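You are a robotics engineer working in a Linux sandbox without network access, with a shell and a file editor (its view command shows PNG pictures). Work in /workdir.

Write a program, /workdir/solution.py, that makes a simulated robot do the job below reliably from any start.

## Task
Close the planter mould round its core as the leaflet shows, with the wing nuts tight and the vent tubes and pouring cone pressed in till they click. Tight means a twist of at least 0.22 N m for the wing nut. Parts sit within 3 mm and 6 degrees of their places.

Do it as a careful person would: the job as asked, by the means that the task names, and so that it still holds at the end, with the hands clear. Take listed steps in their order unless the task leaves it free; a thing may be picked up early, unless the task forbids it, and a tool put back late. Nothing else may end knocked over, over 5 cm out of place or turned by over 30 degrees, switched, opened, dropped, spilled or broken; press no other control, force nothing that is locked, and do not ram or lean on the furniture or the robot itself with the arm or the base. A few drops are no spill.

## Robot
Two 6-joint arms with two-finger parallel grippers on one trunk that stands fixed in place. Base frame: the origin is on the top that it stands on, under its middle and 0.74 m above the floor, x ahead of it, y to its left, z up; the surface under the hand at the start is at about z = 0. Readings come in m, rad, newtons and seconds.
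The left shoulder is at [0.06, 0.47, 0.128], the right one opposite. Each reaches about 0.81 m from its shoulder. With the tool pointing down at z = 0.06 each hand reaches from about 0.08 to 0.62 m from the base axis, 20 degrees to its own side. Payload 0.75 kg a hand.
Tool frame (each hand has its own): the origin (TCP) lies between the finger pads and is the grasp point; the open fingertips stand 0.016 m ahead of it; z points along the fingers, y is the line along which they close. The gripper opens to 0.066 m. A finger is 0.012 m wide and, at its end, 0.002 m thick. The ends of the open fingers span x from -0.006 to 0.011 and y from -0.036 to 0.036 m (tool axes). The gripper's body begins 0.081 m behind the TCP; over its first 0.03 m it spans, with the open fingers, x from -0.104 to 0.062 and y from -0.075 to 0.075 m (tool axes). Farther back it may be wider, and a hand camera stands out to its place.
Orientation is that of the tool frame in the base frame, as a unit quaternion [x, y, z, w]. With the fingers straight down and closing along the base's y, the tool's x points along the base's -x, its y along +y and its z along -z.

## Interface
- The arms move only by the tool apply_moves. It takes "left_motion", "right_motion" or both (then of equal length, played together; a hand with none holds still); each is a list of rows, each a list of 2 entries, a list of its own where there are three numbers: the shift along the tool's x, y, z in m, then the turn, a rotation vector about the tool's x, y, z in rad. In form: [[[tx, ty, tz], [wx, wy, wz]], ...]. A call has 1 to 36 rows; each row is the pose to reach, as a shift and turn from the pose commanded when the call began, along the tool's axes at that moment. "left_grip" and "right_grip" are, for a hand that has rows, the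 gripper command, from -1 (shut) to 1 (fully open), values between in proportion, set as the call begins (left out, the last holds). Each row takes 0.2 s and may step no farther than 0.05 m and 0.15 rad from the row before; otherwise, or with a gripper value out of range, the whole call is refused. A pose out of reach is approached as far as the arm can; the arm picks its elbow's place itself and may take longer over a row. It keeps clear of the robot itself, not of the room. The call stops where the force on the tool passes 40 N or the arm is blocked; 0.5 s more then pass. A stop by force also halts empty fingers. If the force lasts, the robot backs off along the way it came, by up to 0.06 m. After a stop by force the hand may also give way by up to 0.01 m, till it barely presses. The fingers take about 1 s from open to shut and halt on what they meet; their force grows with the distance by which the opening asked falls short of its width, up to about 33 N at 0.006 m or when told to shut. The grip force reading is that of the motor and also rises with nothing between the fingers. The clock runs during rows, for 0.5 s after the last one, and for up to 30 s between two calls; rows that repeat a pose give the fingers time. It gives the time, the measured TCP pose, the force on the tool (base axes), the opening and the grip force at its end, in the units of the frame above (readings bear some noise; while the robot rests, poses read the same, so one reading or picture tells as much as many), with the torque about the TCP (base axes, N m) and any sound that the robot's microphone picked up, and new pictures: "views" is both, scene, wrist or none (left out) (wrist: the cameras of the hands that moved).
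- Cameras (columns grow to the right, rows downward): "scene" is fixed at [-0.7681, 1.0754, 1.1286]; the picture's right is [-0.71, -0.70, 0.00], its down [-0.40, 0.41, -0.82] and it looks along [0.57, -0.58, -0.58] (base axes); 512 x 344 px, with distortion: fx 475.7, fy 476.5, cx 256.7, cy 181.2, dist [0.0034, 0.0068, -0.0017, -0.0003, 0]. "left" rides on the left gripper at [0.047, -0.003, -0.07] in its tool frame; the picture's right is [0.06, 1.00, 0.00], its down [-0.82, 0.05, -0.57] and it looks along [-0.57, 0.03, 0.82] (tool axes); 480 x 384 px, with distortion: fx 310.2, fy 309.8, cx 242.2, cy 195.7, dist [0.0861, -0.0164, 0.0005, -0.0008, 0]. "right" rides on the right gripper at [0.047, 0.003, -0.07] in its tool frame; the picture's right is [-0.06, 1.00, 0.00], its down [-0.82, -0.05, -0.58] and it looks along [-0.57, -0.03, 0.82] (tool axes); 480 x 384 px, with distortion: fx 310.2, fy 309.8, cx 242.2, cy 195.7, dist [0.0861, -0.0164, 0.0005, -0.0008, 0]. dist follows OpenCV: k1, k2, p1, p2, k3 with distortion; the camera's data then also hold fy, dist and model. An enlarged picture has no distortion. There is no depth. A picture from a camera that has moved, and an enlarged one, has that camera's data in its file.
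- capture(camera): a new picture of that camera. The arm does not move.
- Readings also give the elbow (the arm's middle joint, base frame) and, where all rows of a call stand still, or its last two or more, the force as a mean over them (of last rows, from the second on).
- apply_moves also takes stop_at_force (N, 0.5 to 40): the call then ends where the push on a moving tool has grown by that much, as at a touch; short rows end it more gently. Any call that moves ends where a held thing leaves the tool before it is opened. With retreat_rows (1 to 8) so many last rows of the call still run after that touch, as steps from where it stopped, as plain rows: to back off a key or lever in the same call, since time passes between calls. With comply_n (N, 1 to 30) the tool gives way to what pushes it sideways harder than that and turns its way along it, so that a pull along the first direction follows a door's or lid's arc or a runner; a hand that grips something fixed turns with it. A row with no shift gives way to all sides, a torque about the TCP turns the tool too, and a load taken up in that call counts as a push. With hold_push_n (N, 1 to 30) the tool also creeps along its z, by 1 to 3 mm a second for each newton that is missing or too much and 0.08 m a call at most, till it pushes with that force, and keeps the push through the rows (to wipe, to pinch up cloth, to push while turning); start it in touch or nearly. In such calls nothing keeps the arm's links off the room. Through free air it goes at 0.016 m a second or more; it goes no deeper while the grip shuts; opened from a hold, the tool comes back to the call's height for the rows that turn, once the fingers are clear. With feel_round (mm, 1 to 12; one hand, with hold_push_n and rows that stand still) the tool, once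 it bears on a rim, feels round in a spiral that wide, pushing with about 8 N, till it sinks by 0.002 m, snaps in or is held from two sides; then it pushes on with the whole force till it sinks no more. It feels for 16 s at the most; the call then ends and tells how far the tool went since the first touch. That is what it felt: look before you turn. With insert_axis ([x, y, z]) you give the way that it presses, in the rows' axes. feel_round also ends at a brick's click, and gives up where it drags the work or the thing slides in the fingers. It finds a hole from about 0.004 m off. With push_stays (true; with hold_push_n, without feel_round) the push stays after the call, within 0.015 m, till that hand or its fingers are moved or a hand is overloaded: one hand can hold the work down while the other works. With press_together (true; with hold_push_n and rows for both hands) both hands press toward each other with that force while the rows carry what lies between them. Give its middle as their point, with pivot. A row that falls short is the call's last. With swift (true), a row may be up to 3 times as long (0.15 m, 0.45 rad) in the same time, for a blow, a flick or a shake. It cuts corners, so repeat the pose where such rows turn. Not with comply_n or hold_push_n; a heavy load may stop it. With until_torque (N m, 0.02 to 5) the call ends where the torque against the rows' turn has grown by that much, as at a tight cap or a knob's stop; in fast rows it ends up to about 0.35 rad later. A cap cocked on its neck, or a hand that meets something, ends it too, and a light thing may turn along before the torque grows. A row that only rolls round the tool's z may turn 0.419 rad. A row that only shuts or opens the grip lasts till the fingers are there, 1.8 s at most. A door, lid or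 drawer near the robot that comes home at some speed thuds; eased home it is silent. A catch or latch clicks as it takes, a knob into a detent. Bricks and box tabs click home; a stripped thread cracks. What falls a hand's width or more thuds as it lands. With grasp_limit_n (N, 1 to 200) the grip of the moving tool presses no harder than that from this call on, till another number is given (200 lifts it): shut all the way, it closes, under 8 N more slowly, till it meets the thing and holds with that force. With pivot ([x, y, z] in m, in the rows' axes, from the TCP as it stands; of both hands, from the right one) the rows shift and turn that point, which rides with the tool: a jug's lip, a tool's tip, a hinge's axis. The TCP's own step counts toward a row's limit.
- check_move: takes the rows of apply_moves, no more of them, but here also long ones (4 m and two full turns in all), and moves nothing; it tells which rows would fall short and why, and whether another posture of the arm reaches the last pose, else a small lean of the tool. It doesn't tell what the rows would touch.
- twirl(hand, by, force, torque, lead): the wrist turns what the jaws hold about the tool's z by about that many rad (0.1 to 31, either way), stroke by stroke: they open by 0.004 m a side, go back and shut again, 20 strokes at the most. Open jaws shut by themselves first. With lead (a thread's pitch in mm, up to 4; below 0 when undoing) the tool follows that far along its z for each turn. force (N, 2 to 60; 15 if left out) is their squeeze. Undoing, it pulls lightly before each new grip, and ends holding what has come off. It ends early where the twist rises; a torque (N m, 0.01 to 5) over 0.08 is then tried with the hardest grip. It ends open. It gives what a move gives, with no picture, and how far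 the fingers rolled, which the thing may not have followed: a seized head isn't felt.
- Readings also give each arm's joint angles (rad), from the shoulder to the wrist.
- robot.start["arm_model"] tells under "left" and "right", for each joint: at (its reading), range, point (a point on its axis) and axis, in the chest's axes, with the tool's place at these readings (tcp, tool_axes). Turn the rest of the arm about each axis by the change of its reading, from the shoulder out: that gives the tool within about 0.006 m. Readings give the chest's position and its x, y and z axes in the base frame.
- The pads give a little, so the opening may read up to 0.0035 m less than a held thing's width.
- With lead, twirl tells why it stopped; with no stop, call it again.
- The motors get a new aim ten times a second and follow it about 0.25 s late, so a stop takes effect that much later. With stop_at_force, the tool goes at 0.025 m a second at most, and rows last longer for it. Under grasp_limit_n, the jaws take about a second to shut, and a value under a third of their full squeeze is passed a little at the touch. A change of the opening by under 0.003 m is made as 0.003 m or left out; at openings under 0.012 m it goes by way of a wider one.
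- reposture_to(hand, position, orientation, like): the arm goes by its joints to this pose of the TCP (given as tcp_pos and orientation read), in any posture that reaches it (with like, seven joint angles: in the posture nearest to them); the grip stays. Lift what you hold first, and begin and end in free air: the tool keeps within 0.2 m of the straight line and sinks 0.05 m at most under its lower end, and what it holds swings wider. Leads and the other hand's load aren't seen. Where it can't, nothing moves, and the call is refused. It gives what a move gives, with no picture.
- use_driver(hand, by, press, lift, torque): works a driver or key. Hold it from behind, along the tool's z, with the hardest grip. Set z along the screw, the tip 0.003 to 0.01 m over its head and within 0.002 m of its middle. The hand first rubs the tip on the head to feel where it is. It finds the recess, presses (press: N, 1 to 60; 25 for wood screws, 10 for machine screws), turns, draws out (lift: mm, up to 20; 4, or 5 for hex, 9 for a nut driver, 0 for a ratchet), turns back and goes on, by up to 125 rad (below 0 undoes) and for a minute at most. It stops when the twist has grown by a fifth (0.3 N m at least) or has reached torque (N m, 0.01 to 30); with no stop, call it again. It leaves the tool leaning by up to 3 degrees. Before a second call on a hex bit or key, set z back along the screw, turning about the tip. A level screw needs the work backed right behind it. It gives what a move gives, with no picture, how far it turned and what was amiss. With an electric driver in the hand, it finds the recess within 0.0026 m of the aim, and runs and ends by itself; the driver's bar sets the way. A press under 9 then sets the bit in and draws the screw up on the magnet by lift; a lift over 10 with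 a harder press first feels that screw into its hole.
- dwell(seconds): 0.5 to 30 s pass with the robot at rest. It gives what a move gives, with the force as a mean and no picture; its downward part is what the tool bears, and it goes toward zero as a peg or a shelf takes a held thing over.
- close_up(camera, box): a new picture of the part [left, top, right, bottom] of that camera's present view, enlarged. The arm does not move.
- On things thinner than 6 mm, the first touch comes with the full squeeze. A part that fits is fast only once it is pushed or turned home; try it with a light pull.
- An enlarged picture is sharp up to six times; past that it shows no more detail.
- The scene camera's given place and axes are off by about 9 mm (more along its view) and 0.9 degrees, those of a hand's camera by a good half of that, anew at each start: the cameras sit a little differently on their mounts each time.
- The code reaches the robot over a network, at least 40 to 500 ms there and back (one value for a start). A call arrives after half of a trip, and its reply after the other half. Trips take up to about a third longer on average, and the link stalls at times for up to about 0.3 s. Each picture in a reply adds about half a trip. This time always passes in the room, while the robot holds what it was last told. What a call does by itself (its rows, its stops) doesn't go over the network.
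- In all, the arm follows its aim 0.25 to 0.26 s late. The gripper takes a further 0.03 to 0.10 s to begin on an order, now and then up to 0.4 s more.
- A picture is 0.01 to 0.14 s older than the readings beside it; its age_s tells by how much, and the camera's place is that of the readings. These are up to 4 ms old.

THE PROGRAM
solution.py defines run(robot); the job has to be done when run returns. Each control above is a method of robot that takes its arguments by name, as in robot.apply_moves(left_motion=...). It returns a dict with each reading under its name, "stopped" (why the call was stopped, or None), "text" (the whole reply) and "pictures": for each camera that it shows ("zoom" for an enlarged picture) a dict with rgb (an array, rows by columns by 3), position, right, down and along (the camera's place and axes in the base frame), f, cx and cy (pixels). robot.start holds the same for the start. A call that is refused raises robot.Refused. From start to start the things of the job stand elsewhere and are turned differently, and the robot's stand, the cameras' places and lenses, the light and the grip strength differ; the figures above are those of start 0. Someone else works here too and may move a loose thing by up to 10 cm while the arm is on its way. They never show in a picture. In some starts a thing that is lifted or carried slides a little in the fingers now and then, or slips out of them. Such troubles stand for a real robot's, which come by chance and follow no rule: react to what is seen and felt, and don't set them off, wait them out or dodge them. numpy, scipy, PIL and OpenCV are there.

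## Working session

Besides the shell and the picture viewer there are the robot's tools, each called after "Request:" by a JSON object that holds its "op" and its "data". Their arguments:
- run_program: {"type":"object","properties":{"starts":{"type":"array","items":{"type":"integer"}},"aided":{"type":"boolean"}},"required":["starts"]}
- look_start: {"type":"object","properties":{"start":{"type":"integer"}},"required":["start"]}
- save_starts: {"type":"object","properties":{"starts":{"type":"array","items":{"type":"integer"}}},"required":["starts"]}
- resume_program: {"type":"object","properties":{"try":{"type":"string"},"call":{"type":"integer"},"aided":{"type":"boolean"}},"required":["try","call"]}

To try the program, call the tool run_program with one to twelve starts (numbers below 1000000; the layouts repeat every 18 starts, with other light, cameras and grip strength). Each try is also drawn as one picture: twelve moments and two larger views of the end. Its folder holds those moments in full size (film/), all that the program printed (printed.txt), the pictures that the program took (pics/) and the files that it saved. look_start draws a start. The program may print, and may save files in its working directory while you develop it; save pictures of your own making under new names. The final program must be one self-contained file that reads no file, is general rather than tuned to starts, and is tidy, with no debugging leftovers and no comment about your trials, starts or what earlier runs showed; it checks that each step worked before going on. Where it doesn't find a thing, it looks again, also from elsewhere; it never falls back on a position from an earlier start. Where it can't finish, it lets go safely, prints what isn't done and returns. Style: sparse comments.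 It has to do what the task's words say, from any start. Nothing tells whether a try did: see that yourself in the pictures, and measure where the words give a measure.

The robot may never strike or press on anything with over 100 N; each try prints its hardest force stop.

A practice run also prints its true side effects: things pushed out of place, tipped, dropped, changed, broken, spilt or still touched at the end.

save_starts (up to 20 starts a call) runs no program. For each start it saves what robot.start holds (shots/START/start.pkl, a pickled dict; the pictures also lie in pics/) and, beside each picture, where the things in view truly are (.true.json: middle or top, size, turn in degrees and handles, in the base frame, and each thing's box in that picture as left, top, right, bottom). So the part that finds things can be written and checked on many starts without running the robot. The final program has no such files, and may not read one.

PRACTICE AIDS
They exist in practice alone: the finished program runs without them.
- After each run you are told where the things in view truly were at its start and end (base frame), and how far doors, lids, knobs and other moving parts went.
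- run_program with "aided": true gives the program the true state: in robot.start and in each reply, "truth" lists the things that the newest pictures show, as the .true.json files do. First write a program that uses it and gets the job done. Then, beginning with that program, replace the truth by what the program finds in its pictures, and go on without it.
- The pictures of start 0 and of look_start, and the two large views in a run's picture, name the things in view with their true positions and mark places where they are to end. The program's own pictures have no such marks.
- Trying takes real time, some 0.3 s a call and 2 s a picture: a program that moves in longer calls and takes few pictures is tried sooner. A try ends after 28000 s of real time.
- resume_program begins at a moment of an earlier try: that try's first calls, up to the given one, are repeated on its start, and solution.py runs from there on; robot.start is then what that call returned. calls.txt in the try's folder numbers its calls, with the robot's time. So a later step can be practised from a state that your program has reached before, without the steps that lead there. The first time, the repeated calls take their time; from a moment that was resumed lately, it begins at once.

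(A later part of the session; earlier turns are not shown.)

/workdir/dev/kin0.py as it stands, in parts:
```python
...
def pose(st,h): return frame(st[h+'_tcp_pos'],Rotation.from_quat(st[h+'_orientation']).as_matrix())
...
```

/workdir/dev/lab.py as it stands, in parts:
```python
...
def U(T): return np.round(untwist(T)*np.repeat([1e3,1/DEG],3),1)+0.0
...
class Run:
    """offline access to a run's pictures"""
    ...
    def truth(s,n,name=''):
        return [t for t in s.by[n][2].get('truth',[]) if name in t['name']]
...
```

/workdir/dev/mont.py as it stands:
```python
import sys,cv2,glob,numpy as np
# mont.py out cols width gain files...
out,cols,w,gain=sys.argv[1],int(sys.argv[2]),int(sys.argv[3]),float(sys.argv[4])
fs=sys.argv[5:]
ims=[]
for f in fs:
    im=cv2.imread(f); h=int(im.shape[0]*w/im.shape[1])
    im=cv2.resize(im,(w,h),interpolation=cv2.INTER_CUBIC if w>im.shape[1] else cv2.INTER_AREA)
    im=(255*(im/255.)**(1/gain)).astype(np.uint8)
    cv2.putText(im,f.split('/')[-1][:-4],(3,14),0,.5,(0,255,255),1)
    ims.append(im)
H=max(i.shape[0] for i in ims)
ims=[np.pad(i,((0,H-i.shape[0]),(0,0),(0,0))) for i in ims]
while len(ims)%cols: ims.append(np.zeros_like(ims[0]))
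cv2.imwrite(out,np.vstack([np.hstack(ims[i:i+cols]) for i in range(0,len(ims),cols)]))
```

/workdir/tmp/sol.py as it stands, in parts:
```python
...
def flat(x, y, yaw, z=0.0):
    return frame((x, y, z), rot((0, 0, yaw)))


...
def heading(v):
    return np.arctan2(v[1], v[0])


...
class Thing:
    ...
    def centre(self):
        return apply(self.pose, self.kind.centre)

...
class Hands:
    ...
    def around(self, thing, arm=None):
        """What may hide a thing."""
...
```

```bash
cd /workdir; awk '/== step 5 clip call/{n++} n>=9' runs/044_start32/o.txt | grep -v -E "stroke|twist" | cut -c1-200 | awk '/== step 10/{s=1} /== step 14/{s=0} !s' | head -250
```

```text
== step 5 clip call 796 t=1865
  plans [0.1 0.3 0.6 1.1] [21, 23, 17, 10]
  take clip left [0.295 0.175 0.042] 1.0 [-0. 0. -1.] 0
  locate ['0.62/119', '0.62/118', '0.62/119'] [ 0.4 -0.3 -0.2 0.1 -0.1 0.1]
  at [ 1.1 -0.3 -0.3 0. 0.4 0. ]
  gap 0.0203 33.3
  held 0.80/212 [-0.1 0.2 -0.2 -0.5 0.7 -0.1] 0.81/214 [-0.1 0.2 -0.2 -0.5 0.7 -0.3]
  mould 0.61/245 [-0.5 -0.2 0.5 -0.1 0. 0. ]
  off [ -1.4 -1. -14.5] [-0.4 0.6 -0.1]
  held 0.80/209 [-0.1 0.1 -0.2 -0.5 0.6 -0.2] 0.80/211 [-0.1 0.1 -0.2 -0.5 0.6 -0.3]
  mould 0.59/244 [-0.2 0.1 0.4 -0.1 -0.1 -0.1]
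  off [-0.6 -1.3 1.4] [-0. 0. 0.1]
  height [ 0.9 0.4 -1.1] [ 8.2 -12.1 3.9]
   [820 apply_moves]  the left tool went since the first touch: [0.0008, 0.0, -0.0008]
  height [ 1.3 1.5 -11.2] [-4. 7.4 11. ]
  held 0.83/179 [-0.5 0.3 -0.8 0.6 2.6 -0.1] 0.80/187 [-0.5 0.3 -0.8 0.6 2.7 -0.1]
  mould 0.62/259 [-0.2 -0.4 0.2 -0.2 0. -0.1]
  seen in [ 0.8 -1.1 -10.4]
  gone 11.2 False
  held 0.85/209 [-0.5 0.3 -0.7 0.5 2.7 -0.2] 0.84/207 [-0.6 0.3 -0.6 0.4 2.9 -0.5]
  mould 0.63/248 [-0.9 -0.7 1.1 -0.2 0.1 0. ]
  off [ 1.6 -4.2 2.3] [-1.5 -1. -0.1]
  held 0.81/212 [-0.5 0.3 -0.8 0.5 2.7 -0.2] 0.81/214 [-0.4 0.3 -0.8 0.5 2.8 -0.3]
  mould 0.60/260 [ 0. -0.2 0.4 -0.1 0. 0. ]
  off [-0.3 0.5 -0.3] [ 0.1 -0.1 0.3]
  height [ 0.1 0.5 -2.2] [ 0.8 -2.3 5. ]
   [832 apply_moves]  the left tool went since the first touch: [-0.0031, 0.0007, -0.001]
  height [ -2.8 1.3 -11.4] [ 7.3 -9. 10.4]
  held 0.83/181 [-1. 0.3 -1.6 0.2 3.7 -0.2] 0.80/190 [-1. 0.3 -1.7 0. 4.8 -0.5]
  mould 0.64/258 [ 0. 0.2 0.3 -0.1 0. 0. ]
  seen in [ 1.5 1.4 -10.5]
  gone 11.4 False
  held 0.81/213 [-0.8 0.2 -1.8 0. 3.6 -0.1] 0.81/211 [-0.6 0.2 -2.1 -0.1 3.6 -0.3]
  mould 0.66/243 [ 0.2 0. 0.4 -0.1 -0.1 0. ]
  off [ 6.6 -6.5 -2.4] [-1.6 0.2 -1.3]
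  held 0.85/212 [-0.8 0.2 -1.7 0. 3.7 -0.2] 0.85/214 [-0.7 0.2 -2.1 0. 3.7 -0.2]
  mould 0.60/266 [ 0. -0.1 0.3 -0.1 0. 0. ]
  off [-0.1 0.3 -0.4] [ 0.1 -0. -0.2]
  height [ 0.3 0. -3.2] [ 3. -3.2 4.7]
   [840 apply_moves]  the left tool went since the first touch: [-0.0006, -0.0039, -0.0009]
  height [ -0.1 -4.2 -11.3] [ 6.9 -6.7 11.2]
  held 0.51/182 [ 0.5 0.3 -1.5 0.4 3.7 -0.3] 0.85/200 [-2. 0.4 -3. 0.5 8.1 -0.3]
  mould 0.66/274 [-0.3 -0.3 0.4 -0.2 0. 0.1]
  seen in [ 0.7 0.3 -9.8]
  gone 11.3 False
  held 0.85/214 [ 0.1 0. -0.1 -0.2 -0.5 -0.1] 0.84/217 [ 0.1 0. -0.1 -0.2 -0.5 -0.2]
  mould 0.64/262 [ 0.3 0.1 0.4 -0.1 0. 0.1]
  off [ 5. -2.9 -4.6] [-4.3 -0.8 -0.5]
  held 0.85/214 [ 0. 0. 0. -0.2 -0.4 0. ] 0.85/212 [ 0. 0. 0. -0.2 -0.4 -0.1]
  mould 0.62/269 [ 0.1 0.1 0.6 -0.1 0. 0. ]
  off [ 0.5 -1.6 1.9] [-0.6 -0.5 -0. ]
  height [-0.1 0.9 0.5] [ 7.5 -9.7 3. ]
   [858 apply_moves]  the left tool went since the first touch: [0.0011, -0.0042, -0.0009]
  height [ 1. -2.6 -11.2] [ 5.8 -3. 13.3]
  held 0.83/201 [-1. 0.2 -0.8 0.8 3. -0.3] 0.81/197 [-1.3 0.2 -0.4 0.8 3.6 -0.5]
  mould 0.65/269 [-0.2 -0.3 0.7 -0.2 -0.1 0. ]
  seen in [ -1.1 -1.3 -10.5]
  gone 11.1 False
  held 0.81/217 [-0.9 0.2 -0.9 0.6 3. -0.2] 0.82/216 [-1. 0.2 -0.9 0.6 3.1 -0.3]
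  mould 0.64/264 [ 0.1 0.1 0.5 -0.1 0. 0. ]
  off [ 3.6 -1.1 1.4] [-2.9 -0.5 -0.6]
  held 0.80/220 [-0.9 0.2 -1. 0.6 3. -0.2] 0.81/220 [-1. 0.2 -1. 0.6 3.1 -0.3]
  mould 0.64/265 [ 0. 0. 0.4 -0.1 0. 0. ]
  off [ 0.4 -0.1 -1. ] [ 0.1 0.1 -0. ]
  height [ 0.1 0.2 -0.5] [ 0.7 -1.4 4.5]
   [866 apply_moves]  the left tool went since the first touch: [-0.0038, -0.0013, -0.0007]
  height [ -3.1 -1.6 -10.4] [ 9.1 -7.7 8. ]
  held 0.47/186 [ 0.8 0. -1. 0.1 2.2 0.1] 0.72/202 [-2.8 -0.1 -1.6 -0.4 7.9 -0.5]
  mould 0.69/269 [ 0.1 0.3 0.3 -0.2 -0.1 -0.1]
  seen in [ 2.3 1.3 -9.3]
  gone 10.4 False
  TROUBLE the clip did not go in
    truth [('ge clip', [0.302, 0.093, 0.157], 4)]
  held 0.74/220 [ 0.3 0. -0.2 0. -0.5 0.3] 0.75/220 [ 0.4 0.1 -0.4 0.2 -0.6 0.8]
== step 1 quarter call 876 t=2056
  mould 0.40/232 [ 0.2 -0.2 0.5 -0.1 -0.2 -0.4]
  examine 0.61/150 [0.3 0.7 0.2 0.6 0.3 1.1] 0.61/150 [0.3 0.7 0.2 0.6 0.3 1.1] 0.61/152 [ 0.7 -0.3 -0.3 0. 0.1 1.1]
== step 2 quarter call 878 t=2061
  mould 0.50/239 [ 0.2 -0.3 0.7 -0.3 -0.1 0.1]
  examine 0.61/185 [-0.4 -0.1 -0.6 -0.1 0.3 0.1] 0.61/185 [-0.4 -0.1 -0.6 -0.1 0.3 0.1] 0.63/184 [-0.4 0. -0.6 -0.1 0.4 0. ]
== step 3 quarter call 880 t=2064
  mould 0.67/231 [-1. 0. 0.2 -0.1 0. 0. ]
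  examine 0.71/193 [-0.1 0.4 -0.4 0. -0.1 0.5] 0.71/193 [-0.1 0.4 -0.4 0. -0.1 0.5] 0.65/190 [-0.1 0.1 -0.5 -0.2 -0.1 0.9]
== step 4 quarter call 882 t=2069
  mould 0.62/239 [ 1. 0.6 0.3 0.2 -0.1 0. ]
  examine 0.61/192 [-0.5 -0.4 -0.9 0.1 0.3 -0.2] 0.61/192 [-0.5 -0.4 -0.9 0.1 0.3 -0.2] 0.59/188 [-2.7 0.2 -1.2 0.6 1.5 -1. ]
== step 5 clip call 886 t=2081
  plans [0.1 0.3 0.3 0.6] [21, 23, 10, 17]
  take clip left [0.295 0.175 0.042] 1.0 [-0. 0. -1.] 0
  locate ['0.68/120', '0.68/118', '0.68/118'] [-0.1 0.5 -0.2 0. -0.1 -0.5]
  at [-1.1 0.3 0.1 0.2 0.1 0.3]
  gap 0.0205 33.2
  held 0.81/216 [-0.3 0.2 -0.3 -0.6 0.6 -0.4] 0.82/217 [-0.3 0.1 -0.3 -0.6 0.7 -0.6]
  mould 0.62/245 [-0.2 -0.2 0.5 -0.2 0.1 0.1]
  off [ 1.7 -0.1 -15.1] [ 0.1 0.3 -0. ]
  held 0.81/207 [-0.3 0.1 -0.3 -0.6 0.6 -0.3] 0.79/210 [-0.4 0.1 -0.2 -0.6 0.6 -0.4]
  mould 0.62/245 [-0.3 -0.1 0.7 -0.2 0. -0.1]
  off [ 0.7 -1.4 2.8] [-0.2 -0.2 0. ]
  height [ 1. -0.8 2.4] [ 7.3 -12.1 4.7]
   [908 apply_moves] stopped in row 2 (left hand): it sank and bears again, or is held from two sides; the commanded pose is now the measured one the left tool went since the first touch: [-0.0001, 0.
  height [ 0.9 1.7 -10.7] [ 2.3 -4.1 2.3]
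  held 0.81/189 [-0.7 0.4 -0.7 0.8 2.6 -0.3] 0.79/188 [-0.9 0.4 -0.3 0.9 3.6 -0.6]
  mould 0.65/263 [-0.2 0.1 0.4 -0.1 0. -0.1]
  seen in [ 1.2 -1.2 -10.1]
  gone 10.8 False
  held 0.80/217 [-0.7 0.4 -0.7 0.8 3.2 -0.3] 0.80/218 [-0.8 0.4 -0.6 0.7 3.3 -0.4]
  mould 0.60/265 [-0.1 0.1 0.6 -0.1 0. 0. ]
  off [ -2.2 -1.7 -11.1] [-0.4 0.3 0.4]
  held 0.84/217 [-0.8 0.4 -0.5 0.6 3.3 -0.3] 0.85/218 [-0.9 0.4 -0.3 0.7 3.4 -0.5]
  mould 0.60/265 [ 0.2 -0.1 0.4 -0.2 0. 0. ]
  off [-0. 0.3 1.5] [-0.1 -0.1 -0.4]
  height [-0.1 -1.4 2.9] [ 7.6 -11.9 3.7]
   [917 apply_moves]  the left tool went since the first touch: [-0.0001, -0.001, -0.0004]
  height [-0.4 -1.9 -4.5] [ 1.9 0.4 12.1]
  held 0.74/216 [-1.2 0.5 -1.1 1.1 5.1 -0.4] 0.82/219 [-1.5 0.5 -0.7 1.2 6.7 -0.7]
  mould 0.58/269 [-0.1 0.3 0.3 0. 0. 0. ]
  seen in [-3.2 -1.9 -3.7]
  gone 4.4 False
  height [-1. -3.9 84.3] [ 3. -4.1 4.8]
   [921 apply_moves]  the left tool went since the first touch: [0.0006, -0.001, -0.0005]
  height [-0.4 -4.4 83. ] [ 0.5 0.1 13.8]
   [922 apply_moves]  the left tool went since the first touch: [0.0005, -0.0007, -0.0004]
  height [ 0. -5. 82.8] [-5.7 6.4 9.1]
   [923 apply_moves]  the left tool went since the first touch: [0.0005, -0.0011, -0.0004]
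  height [ 0.6 -6.3 82.3] [-1.3 1.7 11.4]
   [924 apply_moves]  the left tool went since the first touch: [0.0005, -0.001, -0.0004]
  height [ 0.9 -7.1 82.3] [-5.4 6.3 8.1]
  mould 0.62/261 [ 0. 0.2 0.5 -0.1 0. -0.1]
  examine 0.66/58 [ 0.9 -0.9 -1. -0.1 -0.2 0.4] 0.08/194 [-10.4 -1.1 81.9 -0.4 1.5 -0.6] 0.11/177 [ -9.6 -0.2 74.6 -1.7 -1.6 -12.2]
== step 6 clip call 927 t=2229
  plans [0.4 0.7 2.8] [23, 18, 10]
  take clip left [0.297 0.383 0.047] 1.0 [-0. 0. -1.] 0
  locate ['0.65/99', '0.63/102', '0.64/102'] [ 2.7 -0.8 -0.1 0. -0.1 -12.6]
  at [ 1.2 0.6 -0.8 -0.1 0. 0.2]
  gap 0.0203 32.8
  held 0.84/214 [-0.1 0.2 -2. 0.1 0.3 0.2] 0.86/217 [ 0.4 0.3 -2.8 0.2 0. 0.5]
  mould 0.66/239 [ 0.2 -0.5 0.5 -0.2 -0.1 0. ]
  off [ 2.9 1.2 -14.6] [ 0.5 -0.6 0.5]
  held 0.84/208 [ 0. 0.2 -2. 0.1 0.3 0.2] 0.87/212 [ 0.5 0.3 -2.8 0.2 0. 0.4]
  mould 0.66/250 [ 0.3 -0.4 0.7 -0.2 0. 0. ]
  off [0.1 0. 1.5] [ 0.1 -0.1 0.3]
  height [ 0.2 -0.2 -3.8] [ 5.5 -16.4 4. ]
  height [ 0.3 0.6 -81.5] [ 0.5 -0.2 2.7]
  gone 81.5 False
  height [ 0.9 0.5 11.8] [ 0.5 -0.2 2.7]
  height [ 0.9 0.6 12.3] [ 0.5 -0.2 2.7]
  mould 0.62/235 [ 0. -0.4 1. -0.1 0. 0. ]
  examine 0.75/160 [ 0.1 0.4 -1.5 -0.1 -0.1 -0.9] 0.75/160 [ 0.1 0.4 -1.5 -0.1 -0.1 -0.9] 0.75/162 [ 0.2 0.4 -1.8 -0.1 -0.2 -0.9]
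== step 7 clip call 943 t=2266
  plans [ 1. inf] [19, 10]
  take clip left [0.246 0.383 0.047] 1.0 [ 0.5 -0. -0.87] 0.5
  locate ['0.81/109', '0.80/109', '0.82/103'] [ 1.9 -0.3 -0.4 0.1 -0.1 -13.6]
  at [ 0.6 0.3 0. -0.2 0.2 0. ]
  gap 0.0205 32.9
  held 0.59/201 [-0.4 0.3 -0.9 0.3 0.7 0.1] 0.61/208 [-0.3 0.3 -0.9 1.3 2.8 0.9]
  mould 0.41/175 [ 0.1 0.2 0.4 -0.1 -0.1 0. ]
  off [ -0.2 2.1 -16.6] [0.3 0.9 0.1]
  held 0.57/203 [-0.4 0.3 -0.8 -0.4 2.7 -0.4] 0.60/205 [-0.3 0.3 -1. -0.7 2.8 -0.7]
  mould 0.39/151 [ 0.2 0.2 0.3 -0.1 -0.1 0.1]
  mould 0.40/152 [ 0.5 0.1 0.6 -0.1 -0.3 0.1]
  off [-2.8 0.8 0.6] [ 1. 1.7 -0.1]
  height [-0.5 -0. 2.7] [ 8.1 -16.2 6.2]
   [963 apply_moves]  the left tool went since the first touch: [-0.0018, 0.0003, -0.0008]
  height [-2.1 0.6 -5.4] [-5.3 9.4 7. ]
  held 0.61/187 [-0.8 0.2 -0.9 -0.3 2.5 -0.2] 0.61/194 [-0.7 0.2 -1.3 -0.2 2.6 -0.2]
  mould 0.33/149 [ 0.1 -0.3 0.6 0. -0.1 -0.1]
  mould 0.33/146 [ 0.1 -0.2 1.9 0.2 -0.1 -0.1]
  seen in [-1.1 -1.5 -5.4]
  gone 5.1 False
  height [-2.1 1.3 70.4] [ 9.8 -16.7 2.7]
   [967 apply_moves]  the left tool went since the first touch: [0.0, -0.0002, -0.0127]
  height [-1.6 1.5 4.8] [ 2.7 -2.1 3.4]
  height [-2. 1.6 5.2] [ 2.7 -2.1 3.4]
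  mould 0.46/147 [ 0. 0.5 0.3 -0.3 -0.3 0.1]
  examine 0.49/177 [ 0. 0.6 -1.5 0.4 -0.2 -3.2] 0.49/177 [ 0. 0.6 -1.5 0.4 -0.2 -3.2] 0.49/178 [-0.1 0.6 -1.7 0.4 -0.1 -3.2]
== step 8 clip call 970 t=2335
  plans [inf] [10]
  relay (np.float64(6.7), 'left', array([155., -35.,   0.,   0.,   0., 180.]))
  take clip left [0.313 0.09 0.06 ] 1.0 [ 0. 0. -1.] 0
  mould 0.45/61 [ 0.3 0.4 1. -0.1 0.3 0.1]
  examine 0.68/144 [ 1.7 1.5 -1.1 -0.1 0.2 11.1] 0.55/80 [ 0.3 1. 0. -0.4 0.9 10. ] 0.68/144 [ 1.7 1.5 -1.1 -0.1 0.2 11.1]
  at [-1.4 -0.3 0.8 -0.2 0. -0.3]
  gap 0.0203 32.6
  held 0.66/220 [ 0. 0.3 -1.6 0.3 0.6 0. ] 0.69/220 [ 0.5 0.3 -2.3 0.3 0.3 -0.1]
  plans [0.3] [24]
  take clip right [ 0.155 -0.035 0.042] 1.0 [-0. 0. -1.] 0
  locate ['0.75/117', '0.75/119', '0.73/117'] [-0.6 2.6 -0.1 0. 0.1 0. ]
  at [-0.2 -0.4 0.9 -0.1 0.2 0.1]
  gap 0.0205 33.2
  held 0.80/215 [-0.5 -0.3 -2.2 -0.7 0.5 0.2] 0.79/217 [-0.1 -0.3 -2.9 -0.7 0.3 0.2]
  mould 0.63/253 [ 1. 0. 0.4 0.1 -0.2 0. ]
  off [ 0.2 2.4 -11.1] [ 0.8 -0.9 0.2]
  held 0.80/200 [-0.6 -0.3 -2.2 -0.7 0.5 0.1] 0.79/204 [-0.1 -0.4 -2.9 -0.7 0.3 0. ]
  mould 0.64/255 [ 0.7 0.1 0.4 0. -0.2 0. ]
  off [1.4 1.4 3.9] [ 0.2 -0.2 -0.2]
  height [ 0.1 0.3 -1.7] [2.2 3. 4.3]
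  height [ 0.3 0.7 -87.8] [-1.3 0.6 2.8]
  gone 87.8 False
  height [0.4 1.3 5.5] [-1.3 0.6 2.8]
  height [0.4 1.6 5.7] [-1.3 0.6 2.8]
  mould 0.70/241 [ 0.7 0. 0.3 0.1 -0.2 0.1]
  examine 0.85/168 [ 0.4 0.6 -0.2 0. -0.1 -2.5] 0.85/168 [ 0.4 0.6 -0.2 0. -0.1 -2.5] 0.84/165 [ 0.4 0.6 -0.1 0. -0.1 -2.5]
== step 9 lid call 1010 t=2433
  plans [0.4] [75]
  take lid right [ 0.266 -0.197 0.015] 1.0 [-0. 0.26 -0.97] 0.2
  locate ['0.72/120', '0.71/120', '0.74/120'] [-1.1 -0.3 -0.2 -0.1 0.1 0.5]
  at [ 0. -0.5 0.6 0.3 0. 0. ]
  gap 0.0302 33.9
  held 0.68/220 [ 0. -0.2 0. -0.1 -0.1 0.2] 0.68/220 [ 0. -0.2 0. -0.1 -0.1 0.2]
  mould 0.00/0 [0. 0. 0. 0. 0. 0.]
  mould 0.00/0 [0. 0. 0. 0. 0. 0.]
  off [ 1.1 0.9 -19.8] [-0.4 0.9 0.1]
  held 0.67/220 [ 0. -0.2 -0.1 -0.1 -0.1 0.1] 0.67/220 [ 0. -0.2 0. 0. -0.1 0.1]
  mould 0.00/0 [0. 0. 0. 0. 0. 0.]
  mould 0.00/0 [0. 0. 0. 0. 0. 0.]
  off [-1. -0.8 -0.1] [-0.6 0. 0.1]
  height [ 0.5 -1.3 2.2] [-0.4 1.2 1.1]
  gone 13.9 None
  height [ 0.3 -1.3 3.2] [3.5 5.1 5.2]
  height [ 0.3 -1.3 0.2] [3.5 5.1 5.2]
  mould 0.44/44 [-0.6 0.1 -0.1 0. 0. 0. ]
  examine 0.66/220 [ 1.4 -0.4 0.1 -0.2 0.1 -0.1] 0.66/220 [ 1.4 -0.4 0.1 -0.2 0.1 -0.1] 0.68/220 [ 1.4 -0.5 0.1 -0.1 0.1 -0.1]
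== step 14 vent tube call 1336 t=3229
  plans [0.3 0.3 3.4 inf] [97, 97, 10, 5]
  take vent tube right [ 0.319 -0.477 0.006] 0.0 [-0. -0.97 -0.26] 0
  locate ['0.86/74', '0.86/74', '0.85/74'] [ 0. -0.6 -0.1 -0.1 0.9 -0.3]
  at [ 0.4 0.4 0.9 -0.1 0.1 0.1]
  gap 0.0114 32.8
  held 0.60/107 [ 0.2 -0.2 -1.2 0.2 -0.1 0.3] 0.54/101 [-0.1 -0.2 1.8 0.4 -4.7 0.2]
  mould 0.58/206 [ 1.5 0.6 -0.1 0. 0.1 0.3]
  off [ -2.9 2.2 -10.7] [-0.2 0.2 0.7]
  held 0.56/107 [ 0.2 -0.2 -1.1 0.1 0.1 0.2] 0.37/106 [ 1.6 -0.1 -1.1 0.4 -9.6 0.3]
  mould 0.63/207 [1.3 0.2 0.3 0. 0. 0.2]
  off [-0.5 -0.1 1.3] [-0.2 -0.2 0.3]
  height [-0.6 0.2 -1.3] [-4.1 -4.4 3.5]
   [1353 apply_moves]  the right tool went since the first touch: [0.0007, -0.0038, -0.0024]
  height [ -0.1 -3.2 -13.5] [0.4 7.9 8.5]
  held 0.48/92 [ 1.3 -0.2 -0.7 0.1 2.1 -0.2] 0.50/98 [ 2. -0.2 0.5 0.3 -4.4 -0.6]
  mould 0.63/192 [ 0.6 0.6 -0.1 0. 0.1 0.3]
  seen in [ 0.3 -0.1 -11.5]
  gone 13.2 True
  height [-0.3 -1.7 -3.8] [0.4 7.9 8.5]
  mould 0.62/189 [ 0.3 -1.6 0.1 0.1 -0.2 -0.4]
  examine 0.60/97 [ 0.5 0.4 3.6 -0.2 0.1 -0.3] 0.60/97 [ 0.5 0.4 3.6 -0.2 0.1 -0.3] 0.53/84 [ 3.6 2.5 -2.5 5.8 -7. -6.2]
  pressed 16 [313.1 -33. 160.8] [ 3.4 6.4 14.3] 0.0114
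   [1364 apply_moves]  heard: snap
  pressed 20 [313.1 -33.3 159.4] [ 1.4 0.9 23.1] 0.0114
  mould 0.66/176 [ 0.7 -0.9 0.1 0.1 -0.2 -0.2]
  examine 0.70/100 [ 0.4 0.4 2.1 -0.2 0.3 -0.3] 0.70/100 [ 0.4 0.4 2.1 -0.2 0.3 -0.3] 0.61/88 [ 3. 2.7 -1.7 5.3 -6.4 3.3]
== step 15 vent tube call 1367 t=3300
```

```bash
cd /workdir; awk '/== step 16 vent/{f=1} f' runs/044_start32/o.txt | grep -v -E "stroke|twist" | cut -c1-200 | head -90
```

```text
== step 16 vent tube call 1397 t=3359
  plans [3.4 inf] [10, 5]
  take vent tube left [0.44 0.045 0.006] 0.0 [-0. -0.77 -0.64] 0.3
  locate ['0.79/60', '0.79/60', '0.80/61'] [-2.3 -2.1 1.1 0. 0.1 1.1]
  at [-0.5 0.5 -0.6 -0.1 0. 0.2]
  gap 0.0117 33.4
  held 0.57/104 [ 0.3 0.2 -0.9 0.2 0.3 0.5] 0.52/109 [ 1.9 0.3 -3.1 -0.8 -8. -0.5]
  mould 0.62/171 [-0.7 0.1 -0.3 -0.2 -0.1 -0.2]
  off [-1. -0.6 -9.1] [-0.8 0.1 -0. ]
  held 0.49/103 [ 0.2 0.3 -0.7 -0.2 0.7 0. ] 0.51/98 [ 0.1 0.3 0. -0.9 4.9 -0.1]
  mould 0.67/153 [-0.3 0.2 -0.3 -0.2 -0.1 -0.2]
  off [-0.4 1.2 -0.8] [ 0.4 0.7 -0.2]
  height [-1.9 -0.8 -2.1] [0.4 8.8 0. ]
   [1419 apply_moves]  the left tool went since the first touch: [-0.0042, -0.002, -0.0005]
  height [-5.8 -4.1 -9.7] [0.5 7.3 6.2]
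  held 0.62/104 [ 0.6 0.2 -1.1 0.1 0.4 0.3] 0.37/99 [ 1.8 0.1 0.1 0.6 -13.6 1.2]
  mould 0.62/128 [-0.3 0.2 -0.1 -0.1 -0.2 -0.2]
  seen in [-3.2 6. -9.2]
  gone 9.4 False
  held 0.62/105 [ 0.5 0.2 -1. 0.1 0.3 0.3] 0.45/83 [ 0.2 0.1 3.6 0. -10.4 0.7]
  mould 0.60/127 [-0.3 0.2 -0.1 -0.2 -0.1 -0.2]
  seen in [-3.2 5.8 -9.4]
  held 0.63/105 [ 0.5 0.2 -0.9 0.1 0.4 0.3] 0.68/108 [ 1. 0.1 -1.9 0. 0.7 0.4]
  mould 0.64/152 [-0.1 0.1 -0.2 -0.1 -0.1 0. ]
  off [ 5.2 2.5 -1.3] [-0.6 0.9 0. ]
  held 0.57/105 [ 0.5 0.2 -0.9 0.1 0.4 0.3] 0.60/102 [ 1.1 0.2 -2.1 -0.2 0.6 0.2]
  mould 0.66/137 [-0.1 0. -0.3 -0.1 -0.1 -0.1]
  off [ 0.2 -0.6 -0.4] [ 0. -0.6 -0.2]
  height [ 1.7 0.8 -2. ] [ 0.7 -3. 3.2]
   [1431 apply_moves]  the left tool went since the first touch: [-0.0113, -0.0025, -0.0005]
  height [ -9. -2.2 -10. ] [3.5 2.5 7. ]
  held 0.62/105 [ 0.9 0.2 -1.1 -0.2 0.3 -0.1] 0.47/80 [ 0.5 0.1 3.6 -0.5 -10.2 -0.3]
  mould 0.62/124 [-0.3 0.2 -0.3 -0.1 -0.1 0.1]
  seen in [-1. 7.9 -9.2]
  gone 9.7 False
  held 0.62/104 [ 0.8 0.2 -1.1 -0.2 0.3 -0.1] 0.46/81 [ 0.5 0.1 3.6 -0.5 -10. -0.3]
  mould 0.64/124 [-0.1 0.2 -0.2 -0.1 -0.1 0. ]
  seen in [-1.2 7.8 -9.4]
  held 0.63/105 [ 0.7 0.2 -0.9 -0.2 0.4 0. ] 0.48/100 [ 0.6 0. 1.1 -0.6 -1.6 0.2]
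  mould 0.61/159 [-0.1 0. -0.1 -0.1 0. -0.1]
  off [ 9.9 2.3 -0.2] [-0.6 1.7 -0.4]
  held 0.50/105 [ 0.7 0.2 -0.9 -0.2 0.4 -0.1] 0.57/106 [ 1.4 0.2 -2.3 -0.3 0.5 -0.1]
  mould 0.67/157 [ 0. -0.2 -0.3 -0.2 -0.1 0. ]
  off [-0.5 -0.4 -0.8] [ 0.3 -0.2 0.3]
  height [ 1.4 1.8 -0.6] [ 0.1 -2.3 2.9]
   [1441 apply_moves]  the left tool went since the first touch: [0.0109, -0.002, -0.0004]
  height [ 12.9 0.7 -10.1] [-0.3 12.8 7.5]
  held 0.57/77 [ 1. 0.1 -0.6 0.3 0.1 0.5] 0.61/90 [ 2.2 0.1 -3.1 -0.1 -1.1 0.4]
  mould 0.63/183 [-0.1 0.2 -0.2 -0.1 -0.1 0.1]
  seen in [ -0.4 -14.3 -10. ]
  gone 9.8 False
  held 0.56/79 [ 1. 0.2 -0.7 0.1 -0.2 0.3] 0.60/89 [ 2.1 0.2 -2.9 -0.1 -0.5 0.4]
  mould 0.64/185 [ 0. 0.3 -0.3 -0.1 -0.2 0.1]
  seen in [ -0.6 -14.1 -9.9]
  held 0.59/92 [ 0.9 0.2 -0.7 0.1 -0.9 0.3] 0.62/95 [ 1.8 0.2 -2.4 0. -0.7 0.5]
  mould 0.65/199 [ 0.2 -0.1 -0.3 -0.2 -0.1 0. ]
  off [-10.3 0.9 0.4] [-1.3 -0.3 -0.8]
  held 0.52/108 [ 1.1 0.2 -1.1 0. -1. 0.2] 0.60/106 [ 1.9 0.2 -2.7 -0.4 -0.8 0.1]
  mould 0.68/148 [ 0.2 -0.2 -0.3 -0.2 -0.1 0. ]
  off [ 0.9 0.2 -1.9] [0.2 0. 0.1]
  height [-2.1 0.7 -0.9] [-0.4 4.9 1.9]
   [1460 apply_moves]  the left tool went since the first touch: [-0.0135, 0.0005, -0.0005]
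  height [-15.2 0.6 -10.1] [ 1. -12.8 8.1]
  held 0.50/105 [ 1.3 0.2 -0.8 0.2 -0.2 0.4] 0.38/98 [ 2.3 0.2 -0.5 -0.1 -7.5 0.3]
  mould 0.59/116 [ 0. 0.1 -0.1 -0.1 -0.1 0. ]
  seen in [ 3.1 12.9 -10. ]
  gone 9.9 False
  held 0.51/106 [ 1.4 0.2 -0.8 0.3 -0.2 0.4] 0.65/114 [ 2.5 0.2 -3.2 -0.3 -1.4 0.3]
  mould 0.57/118 [ 0. 0.2 0. -0.1 -0.1 -0.1]
  seen in [ 2.7 14.9 -7.9]
  held 0.68/112 [-0.1 0. 0.1 0. 0.1 0. ] 0.68/112 [-0.2 0. 0.4 0. 0. 0. ]
  mould 0.55/166 [-0.1 0.6 0.1 -0.1 0. -0.1]
  off [15.1 -3.6 -3.2] [-0.2 1.1 -1.1]
  held 0.56/107 [-0.1 0. 0.1 -0.1 -0.1 -0.2] 0.55/107 [-0.1 0.1 0.2 -0.2 0. -0.4]
  mould 0.66/139 [ 0.1 -0.4 -0.1 -0.1 -0.1 0.1]
  off [ 0.4 1.2 -0.5] [ 0.1 -0.7 0.1]
  height [ 1.7 0.2 -1.4] [-0.6 -1.7 4. ]
   [1477 apply_moves]  the left tool went since the first touch: [0.013, 0.0, -0.0004]
  height [15.5 -0. -8.5] [-2.7 10.8 8.9]
  held 0.62/88 [ 0.2 0. -0.1 0.1 -0.6 0.1] 0.41/66 [ -0.2 0. 3.1 0.1 -10.2 0.3]
  mould 0.64/224 [ 0.1 0. -0.4 -0.1 -0.1 0.1]
  seen in [ -2.8 -15.8 -7.9]
  gone 8.3 False
  held 0.62/88 [ 0.3 0. -0.1 0.1 -0.6 0.1] 0.44/69 [ -0.5 0. 3.9 0.1 -10.3 0.5]
  mould 0.64/225 [ 0. 0. -0.4 0. -0.2 0. ]
  seen in [ -2.7 -15.8 -7.8]
  TROUBLE the vent tube did not go in
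    truth [('ge clip', [0.215, 0.148, 0.018], 104), ('nt tube', [0.285, 0.01, 0.147], 179)]
Traceback (most recent call last):
  File "/workdir/src/k_build.py", line 336, in build
```

```bash
cd /workdir; head -16 runs/044_start40/o.txt | cut -c1-200; awk '/== step 15 vent/{f=1} f' runs/044_start40/o.txt | grep -v -E "stroke|twist" | cut -c1-200 | awk '/== step 16/{s=1} /== step 18/{s=0} !s' | head -130
```

```text
  first plate 0.98 0.82 [226.7 -15.6 0. 0. 0. 24.4]
  first leaflet 0.36 0.84 [573.1 -12.5 1. -0.1 0. -0.8]
  misfit 1.6 4.3 [214.4 1.8 0. 0. 0. 25.1]
  leaflet 0.011 [554.5 9.6 2.6 0.2 -0.8 0.7] (np.float64(0.8), np.float64(455.0))
  found lid 0.77 (0.30,-0.24)
  found quarter 0.79 (0.46,0.21)|0.73 (0.30,0.27)|0.68 (0.11,0.26)|0.65 (0.49,0.30)|0.38 (0.52,0.25)
  found core 0.80 (0.45,0.12)
  misfit 2.0 5.6 [212.8 2. 0. 0. 0. 25.1]
  misfit 1.9 5.3 [212.3 1.9 0. 0. 0. 25. ]
  found vent block 0.89 (0.41,-0.29)
  found clip block 0.69 (0.40,0.41)
  found clip 0.65 (0.48,0.39)|0.65 (0.43,0.41)|0.63 (0.33,0.43)|0.62 (0.38,0.42)
  found vent tube 0.85 (0.48,0.06)|0.79 (0.45,-0.11)|0.73 (0.50,-0.20)|0.67 (0.46,-0.21)|0.40 (0.45,0.09)
  found pouring cone 0.82 (0.46,-0.44)|0.25 (0.42,-0.48)
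  found wing nut 0.81 (0.20,-0.52)|0.79 (0.09,-0.28)|0.76 (0.59,-0.36)|0.75 (0.52,-0.37)|0.63 (0.10,-0.26)
== step 0 core call 67 t=147
== step 15 vent tube call 609 t=1406
  plans [7.8 inf inf] [56, 52, 12]
  relay (np.float64(3.4), 'right', array([387.8, -13.8,   6.4,  87.8,  23.5,  23.5]))
  take vent tube right [ 0.448 -0.116 0.006] -0.0 [ 0. -1. 0.] 8
  locate ['0.84/80', '0.83/81', '0.85/78'] [-0.7 -0.9 -0.8 -0.8 -1. -0.2]
  at [ 0.1 -0.2 -0.2 0. 0. 0. ]
  gap 0.0116 33.0
  held 0.78/172 [ 0.3 -0.3 -0.9 0.2 0. 0.1] 0.79/172 [ 0.3 -0.3 -1.2 0.5 0.3 0.2]
  plans [0.6 inf inf] [52, 52, 12]
  take vent tube right [ 0.4 -0.035 0.006] 0.0 [-0. -0.87 -0.5 ] 0
  locate ['0.00/65', '0.09/57', '0.26/60', '0.08/75'] [-19.1 35.8 18.5 -91.9 -8.6 -38.6]
  TROUBLE a vent tube went missing
    truth []
== step 15 vent tube call 625 t=1438
  found vent tube 0.83 (0.36,0.04)
  plans [2.7 inf inf] [18, 52, 12]
  take vent tube right [0.355 0.04 0.006] 0.0 [-0. -0.64 -0.77] 1
  locate ['0.81/55', '0.83/55', '0.83/55'] [ 0.6 0.4 0.3 0.4 -0.3 -0.1]
  at [-0.3 -1.3 0.4 0. 0.4 -0.1]
  gap 0.0116 32.6
  held 0.41/100 [ 0.2 -0.2 -0.2 0. 0. -0.2] 0.49/84 [-0.3 0.1 2. -2.4 8.6 -2.1]
  mould 0.66/177 [0.8 0.2 0.1 0.1 0. 0. ]
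  off [ 1.7 1.8 -9.4] [0.2 0. 0.1]
  held 0.41/101 [ 0.2 -0.2 -0.2 0. 0.2 -0.2] 0.45/80 [-0.5 -0.2 3.1 0.4 13.1 -0.1]
  mould 0.68/157 [ 0.5 0.3 0. 0.1 0. -0.1]
  off [-0.5 0. -0.5] [-0.5 0.3 -0.4]
  height [1.8 1.2 5.4] [-1.5 -0.3 8.3]
   [650 apply_moves]  the right tool went since the first touch: [-0.0018, -0.0015, -0.0058]
  height [-0.1 -0.3 -7.6] [-2.9 2.5 4.5]
  held 0.39/100 [ 0.5 -0.2 0. 0.1 -0.1 -0.1] 0.39/106 [ 1.2 -0.2 1. 0.9 -18.4 0.6]
  mould 0.63/122 [ 0.1 0.1 0.1 0.1 0. -0.1]
  seen in [ 0.1 -0.5 -7.6]
  gone 7.5 True
  held 0.39/99 [ 0.5 -0.2 0. 0.1 -0.1 -0.1] 0.38/104 [ 1.3 -0.2 0.8 0.9 -18.2 0.7]
  mould 0.63/122 [ 0. 0. 0.3 0.1 0. -0.1]
  seen in [ 0.2 -0.5 -7.8]
  height [0.5 0.1 1. ] [-2.9 2.5 4.5]
  mould 0.65/121 [ 0.8 -0.4 0.5 0. 0.1 -0.1]
  examine 0.46/97 [ 0. 0.3 2.6 0.1 -0.2 -0.3] 0.46/97 [ 0. 0.3 2.6 0.1 -0.2 -0.3] 0.44/83 [-1.7 4. -4.7 8.4 3.9 1. ]
   [662 apply_moves]  heard: snap
  pressed 16 [173.4 -13. 157.1] [ 0.1 1.3 16.7] 0.0116
  mould 0.64/107 [0.4 0. 0.7 0. 0.1 0. ]
  examine 0.55/79 [ 0.1 0.1 -0.3 0.7 0.1 -0.1] 0.55/79 [ 0.1 0.1 -0.3 0.7 0.1 -0.1] 0.48/81 [-2.1 3.4 -5.1 7.8 4.4 4.4]
== step 18 pouring cone call 765 t=1751
  plans [5.] [6]
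  relay (np.float64(3.8), 'right', array([ 295., -140.,    0.,    0.,    0., -120.]))
  take pouring cone right [ 0.458 -0.442 0.018] 0.41 [ 0. -0.71 -0.71] 5
  locate ['0.29/120', '0.33/120', '0.34/120'] [ 3.7 0.8 -0.5 0.9 0.8 1.8]
  TROUBLE a pouring cone went missing
    truth []
== step 18 pouring cone call 769 t=1762
  found pouring cone 0.47 (0.48,-0.45)
  found pouring cone 0.62 (0.45,-0.44)|0.15 (0.42,-0.42)
  plans [5.2] [4]
  relay (np.float64(3.8), 'right', array([ 295., -140.,    0.,    0.,    0., -120.]))
  take pouring cone right [ 0.453 -0.44 0.037] 0.41 [ 0. -0.71 -0.71] 5
  mould 0.00/0 [0. 0. 0. 0. 0. 0.]
  mould 0.00/0 [0. 0. 0. 0. 0. 0.]
  examine 0.06/220 [ 0.2 0.1 -2.4 2.4 0.6 0.7] 0.06/220 [ 0.2 0.1 -2.4 2.4 0.6 0.7] 0.08/220 [ 3.9 1.4 -10.3 9.6 -4.3 5.2]
  TROUBLE a pouring cone went missing
    truth []
== step 18 pouring cone call 777 t=1778
  found pouring cone 0.49 (0.49,-0.45)|0.17 (0.65,-0.25)
  found pouring cone 0.54 (0.45,-0.44)|0.20 (0.42,-0.41)
  plans [3.5] [11]
  take pouring cone right [ 0.448 -0.443 0.035] 0.55 [ 0. -0.5 -0.87] 3
  mould 0.00/0 [0. 0. 0. 0. 0. 0.]
  mould 0.00/0 [0. 0. 0. 0. 0. 0.]
  examine 0.07/220 [ 0.2 0.1 -1.4 1. 0.3 0.7] 0.07/220 [ 0.2 0.1 -1.4 1. 0.3 0.7] 0.07/220 [ 2.4 -0.9 -14.1 9.8 -3.1 1.5]
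  TROUBLE a pouring cone went missing
    truth []
== step 18 pouring cone call 785 t=1793
  found pouring cone 0.54 (0.47,-0.45)|0.21 (0.43,-0.47)
  plans [1.4] [15]
  take pouring cone right [ 0.473 -0.447 0.018] 0.41 [-0. -0.5 -0.87] 0.8
  locate ['0.15/120', '0.20/120', '0.64/120'] [ -11.9 7.3 -0.9 0. 2.1 -122.3]
  plans [5.1] [4]
  relay (np.float64(3.8), 'right', array([ 295., -140.,    0.,    0.,    0., -120.]))
  take pouring cone right [ 0.461 -0.44 0.017] 0.41 [ 0. -0.71 -0.71] 5
  locate ['0.34/120', '0.32/120', '0.31/120'] [ 0.2 -0.5 -0.2 4.2 -0.7 1.3]
  TROUBLE a pouring cone went missing
    truth []
== step 18 pouring cone call 795 t=1815
  found pouring cone 0.51 (0.48,-0.45)
  found pouring cone 0.22 (0.45,-0.43)|0.16 (0.40,-0.44)
  found pouring cone 0.66 (0.46,-0.44)|0.26 (0.19,0.59)
  plans [5.] [4]
  relay (np.float64(3.8), 'right', array([ 295., -140.,    0.,    0.,    0., -120.]))
  take pouring cone right [ 0.458 -0.442 0.018] 0.41 [ 0. -0.71 -0.71] 5
  locate ['0.26/120', '0.30/120', '0.33/120'] [ 3.7 0.7 -0.5 -1.2 0.6 0.2]
  TROUBLE a pouring cone went missing
    truth []
== step 18 pouring cone call 825 t=1874
  found pouring cone 0.52 (0.48,-0.45)|0.19 (0.60,-0.26)
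  found pouring cone 0.27 (0.45,-0.41)|0.14 (0.40,-0.43)
  found pouring cone 0.66 (0.49,-0.44)|0.28 (0.42,-0.48)
  plans [2.2] [5]
  take pouring cone right [ 0.488 -0.444 0.018] 0.41 [-0. -0.71 -0.71] 1.5
  locate ['0.19/120', '0.20/120', '0.31/120'] [-1.1 10.3 -0.3 0.8 -2.9 33.4]
  TROUBLE a pouring cone went missing
    truth []
== step 18 pouring cone call 855 t=1932
  found pouring cone 0.64 (0.46,-0.44)|0.20 (0.47,-0.39)
  plans [5.1] [4]
  relay (np.float64(3.8), 'right', array([ 295., -140.,    0.,    0.,    0., -120.]))
  take pouring cone right [ 0.46 -0.441 0.018] 0.41 [ 0. -0.71 -0.71] 5
  locate ['0.30/120', '0.30/120', '0.31/120'] [ 1.2 -0.2 -0.6 -2.1 0. -1.2]
  TROUBLE a pouring cone went missing
    truth []
== step 18 pouring cone call 863 t=1948
  found pouring cone 0.44 (0.48,-0.43)|0.23 (0.44,-0.46)
  found pouring cone 0.22 (0.45,-0.43)|0.18 (0.41,-0.42)
  found pouring cone 0.59 (0.49,-0.44)|0.24 (0.19,0.59)
  plans [2.2] [5]
  take pouring cone right [ 0.49 -0.443 0.018] 0.41 [-0. -0.71 -0.71] 1.5
  locate ['0.21/120', '0.21/120', '0.32/120'] [ -5.6 -9.3 -0.6 0.8 0.3 -41. ]
  TROUBLE a pouring cone went missing
    truth []
GAVE UP a pouring cone went missing
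LEFT [('pouring cone', 1)]
calls 894 sim 2010 wall 2139 in calls 1987 cpu 109
```

```bash
cd /workdir; python dev/mont.py tmp/m.jpg 3 560 1.0 runs/044_start40/d_0769_l.jpg runs/044_start40/d_0777_x.jpg runs/044_start40/d_079*_l.jpg runs/044_start40/d_0825_l.jpg runs/044_start40/d_0855_l.jpg; python dev/mont.py tmp/m2.jpg 3 560 1.0 runs/044_start32/d_141[5-9]_m.jpg runs/044_start32/d_142[0-3]_m.jpg runs/044_start32/d_144[0-4]_m.jpg; ls runs/044_start32/d_14*
```

```text
runs/044_start32/d_1400_l.jpg
runs/044_start32/d_1406_m.jpg
runs/044_start32/d_1413_m.jpg
runs/044_start32/d_1420_m.jpg
runs/044_start32/d_1421_m.jpg
runs/044_start32/d_1424_m.jpg
runs/044_start32/d_1429_m.jpg
runs/044_start32/d_1432_m.jpg
runs/044_start32/d_1433_m.jpg
runs/044_start32/d_1436_m.jpg
runs/044_start32/d_1439_m.jpg
runs/044_start32/d_1442_m.jpg
runs/044_start32/d_1443_m.jpg
runs/044_start32/d_1446_m.jpg
runs/044_start32/d_1453_m.jpg
runs/044_start32/d_1461_m.jpg
runs/044_start32/d_1462_m.jpg
runs/044_start32/d_1465_m.jpg
runs/044_start32/d_1472_m.jpg
runs/044_start32/d_1478_m.jpg
runs/044_start32/d_1479_m.jpg[ WARN:0@0.007] global loadsave.cpp:275 findDecoder imread_('runs/044_start32/d_141[5-9]_m.jpg'): can't open/read file: check file path/integrity
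Traceback (most recent call last):
  File "/workdir/dev/mont.py", line 7, in <module>
    im=cv2.imread(f); h=int(im.shape[0]*w/im.shape[1])
                            ^^^^^^^^
AttributeError: 'NoneType' object has no attribute 'shape'
```

View /workdir/tmp/m.jpg

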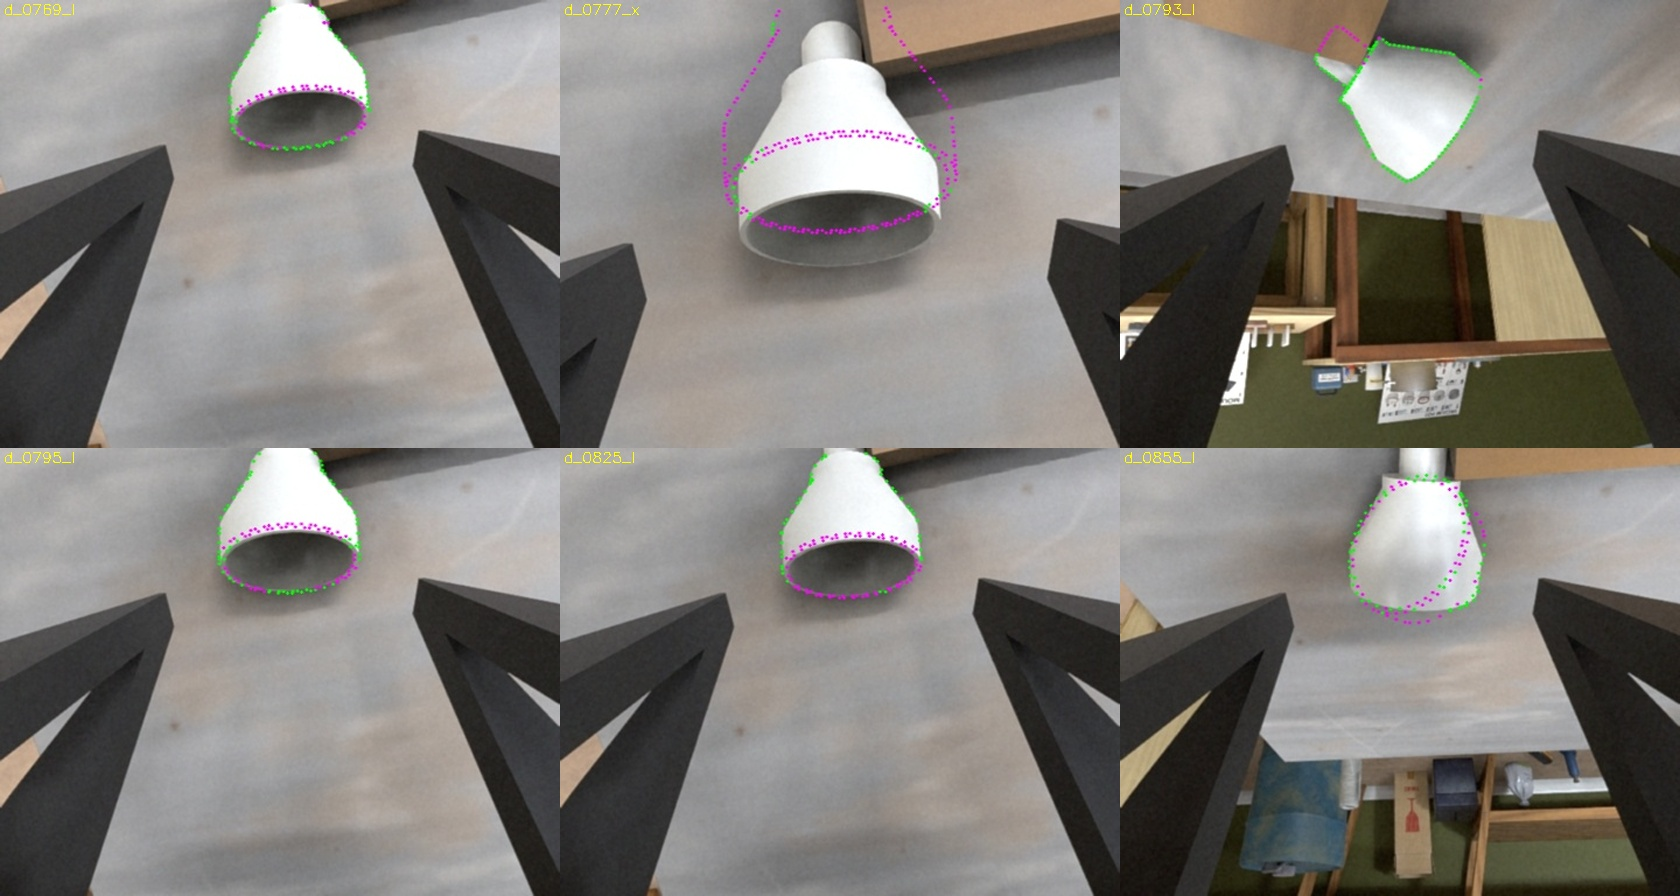

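View /workdir/tmp/m2.jpg

```text
The path /workdir/tmp/m2.jpg does not exist. Please provide a valid path.
```

```bash
cd /workdir; cat > dev/t_c40.py <<'E'
from lab import *
r=Run('044_start40',18); job=r.job
cone=[t for t in job.things if t.kind is CONE][0]
print(U(cone.pose),cone.centre(), r.truth(769,'cone'), r.truth(769,'block'))
for n in (769,777,793,795,825,855):
    shot=r.shot(n); around=job.around(cone)
    c=cone.centre(); axes=flat(*c[:2],heading(cone.pose[:,2]),c[2])
    out=[]
    for spread,err in (((8,8,1,8,2,15),3),((8,8,1,8,2,15),8),((8,8,4,8,2,15),8),((8,8,4,8,8,15),8),((8,8,8,8,8,15),8)):
        f=Fit(CONE.mesh,cone.pose,[shot],axes,spread,err*MM,around,120)
        out.append('%.2f %s'%(f.support,U(inv(axes)@f.pose@inv(cone.pose)@axes)))
    print(n,*out,sep='\n   ')
E
cd dev; timeout 200 python t_c40.py; cd ..; python dev/mont.py tmp/m2.jpg 3 560 1.0 runs/044_start32/d_1413_m.jpg runs/044_start32/d_1420_m.jpg runs/044_start32/d_1429_m.jpg runs/044_start32/d_1432_m.jpg runs/044_start32/d_1439_m.jpg runs/044_start32/d_1442_m.jpg
```

```text
[ 433.  -438.3    6.7   53.8   46.3   71.8] [ 0.4578 -0.4421  0.018 ] [] []
769
   0.29 [ 3.2  1.4 -0.6 -6.9 -2.  -2.5]
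   0.33 [ 3.3  1.4 -0.3 -0.1 -1.   1.1]
   0.34 [ 3.2  1.3 -1.9 -0.5 -0.9  0.8]
   0.13 [  6.2   4.2   2.    2.8 -18.2  -2.7]
   0.12 [  7.7   3.9   6.8   1.5 -19.8  -2.5]
777
   0.41 [ 3.5  1.3 -0.6 -2.4  1.3  0.3]
   0.41 [ 3.6  1.3 -0.6 -2.1  1.4  0.4]
   0.41 [ 3.5  1.3 -1.  -0.6  1.5  1. ]
   0.11 [  7.6   3.1   1.7   1.1 -17.7  -0.6]
   0.12 [  8.2   2.6   6.9  -3.6 -18.6  -2.8]
793
   0.64 [ 2.8  2.5 -0.5 -5.1  0.8 -0.6]
   0.31 [ 8.7 -3.7  0.3 -0.1  0.1 14.2]
   0.32 [ 8.3 -2.9  1.1 -3.  -0.3 13.8]
   0.34 [ 8.7 -5.3 -1.5  3.5  1.3 11.6]
   0.37 [ 7.8 -4.8 -1.8  3.7  2.1  8.9]
795
   0.26 [ 3.   1.4 -0.5  1.  -1.7  1.8]
   0.30 [ 3.1  1.5 -0.2 -1.3 -0.9  0.2]
   0.30 [ 3.1  1.4 -1.9  0.5 -0.5  1.7]
   0.19 [ 11.3   0.2  -3.8   1.3 -27.6   8.1]
   0.21 [ 11.3   0.6  -3.7  -0.1 -28.1   6.4]
825
   0.26 [ 3.3  1.6 -0.7  0.5 -1.7  1. ]
   0.30 [ 3.5  1.6 -0.3  1.2 -0.7  1.8]
   0.30 [ 3.2  1.6 -1.8 -2.  -1.  -0.1]
   0.17 [ 10.5   1.   -2.   -1.7 -24.6   3. ]
   0.19 [ 10.4   1.2  -2.6  -3.  -24.6   1.7]
855
   0.81 [ 2.8  1.6 -1.3 -1.4  0.3  0.4]
   0.82 [ 2.6  1.6 -1.   2.3  0.4  2.2]
   0.82 [ 3.1  1.6 -1.8 -0.3  0.6  0.9]
   0.83 [ 3.1  1.6 -1.8 -0.4  0.3  0.9]
   0.82 [ 3.2  1.6 -1.7 -0.7  0.   0.6]
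```

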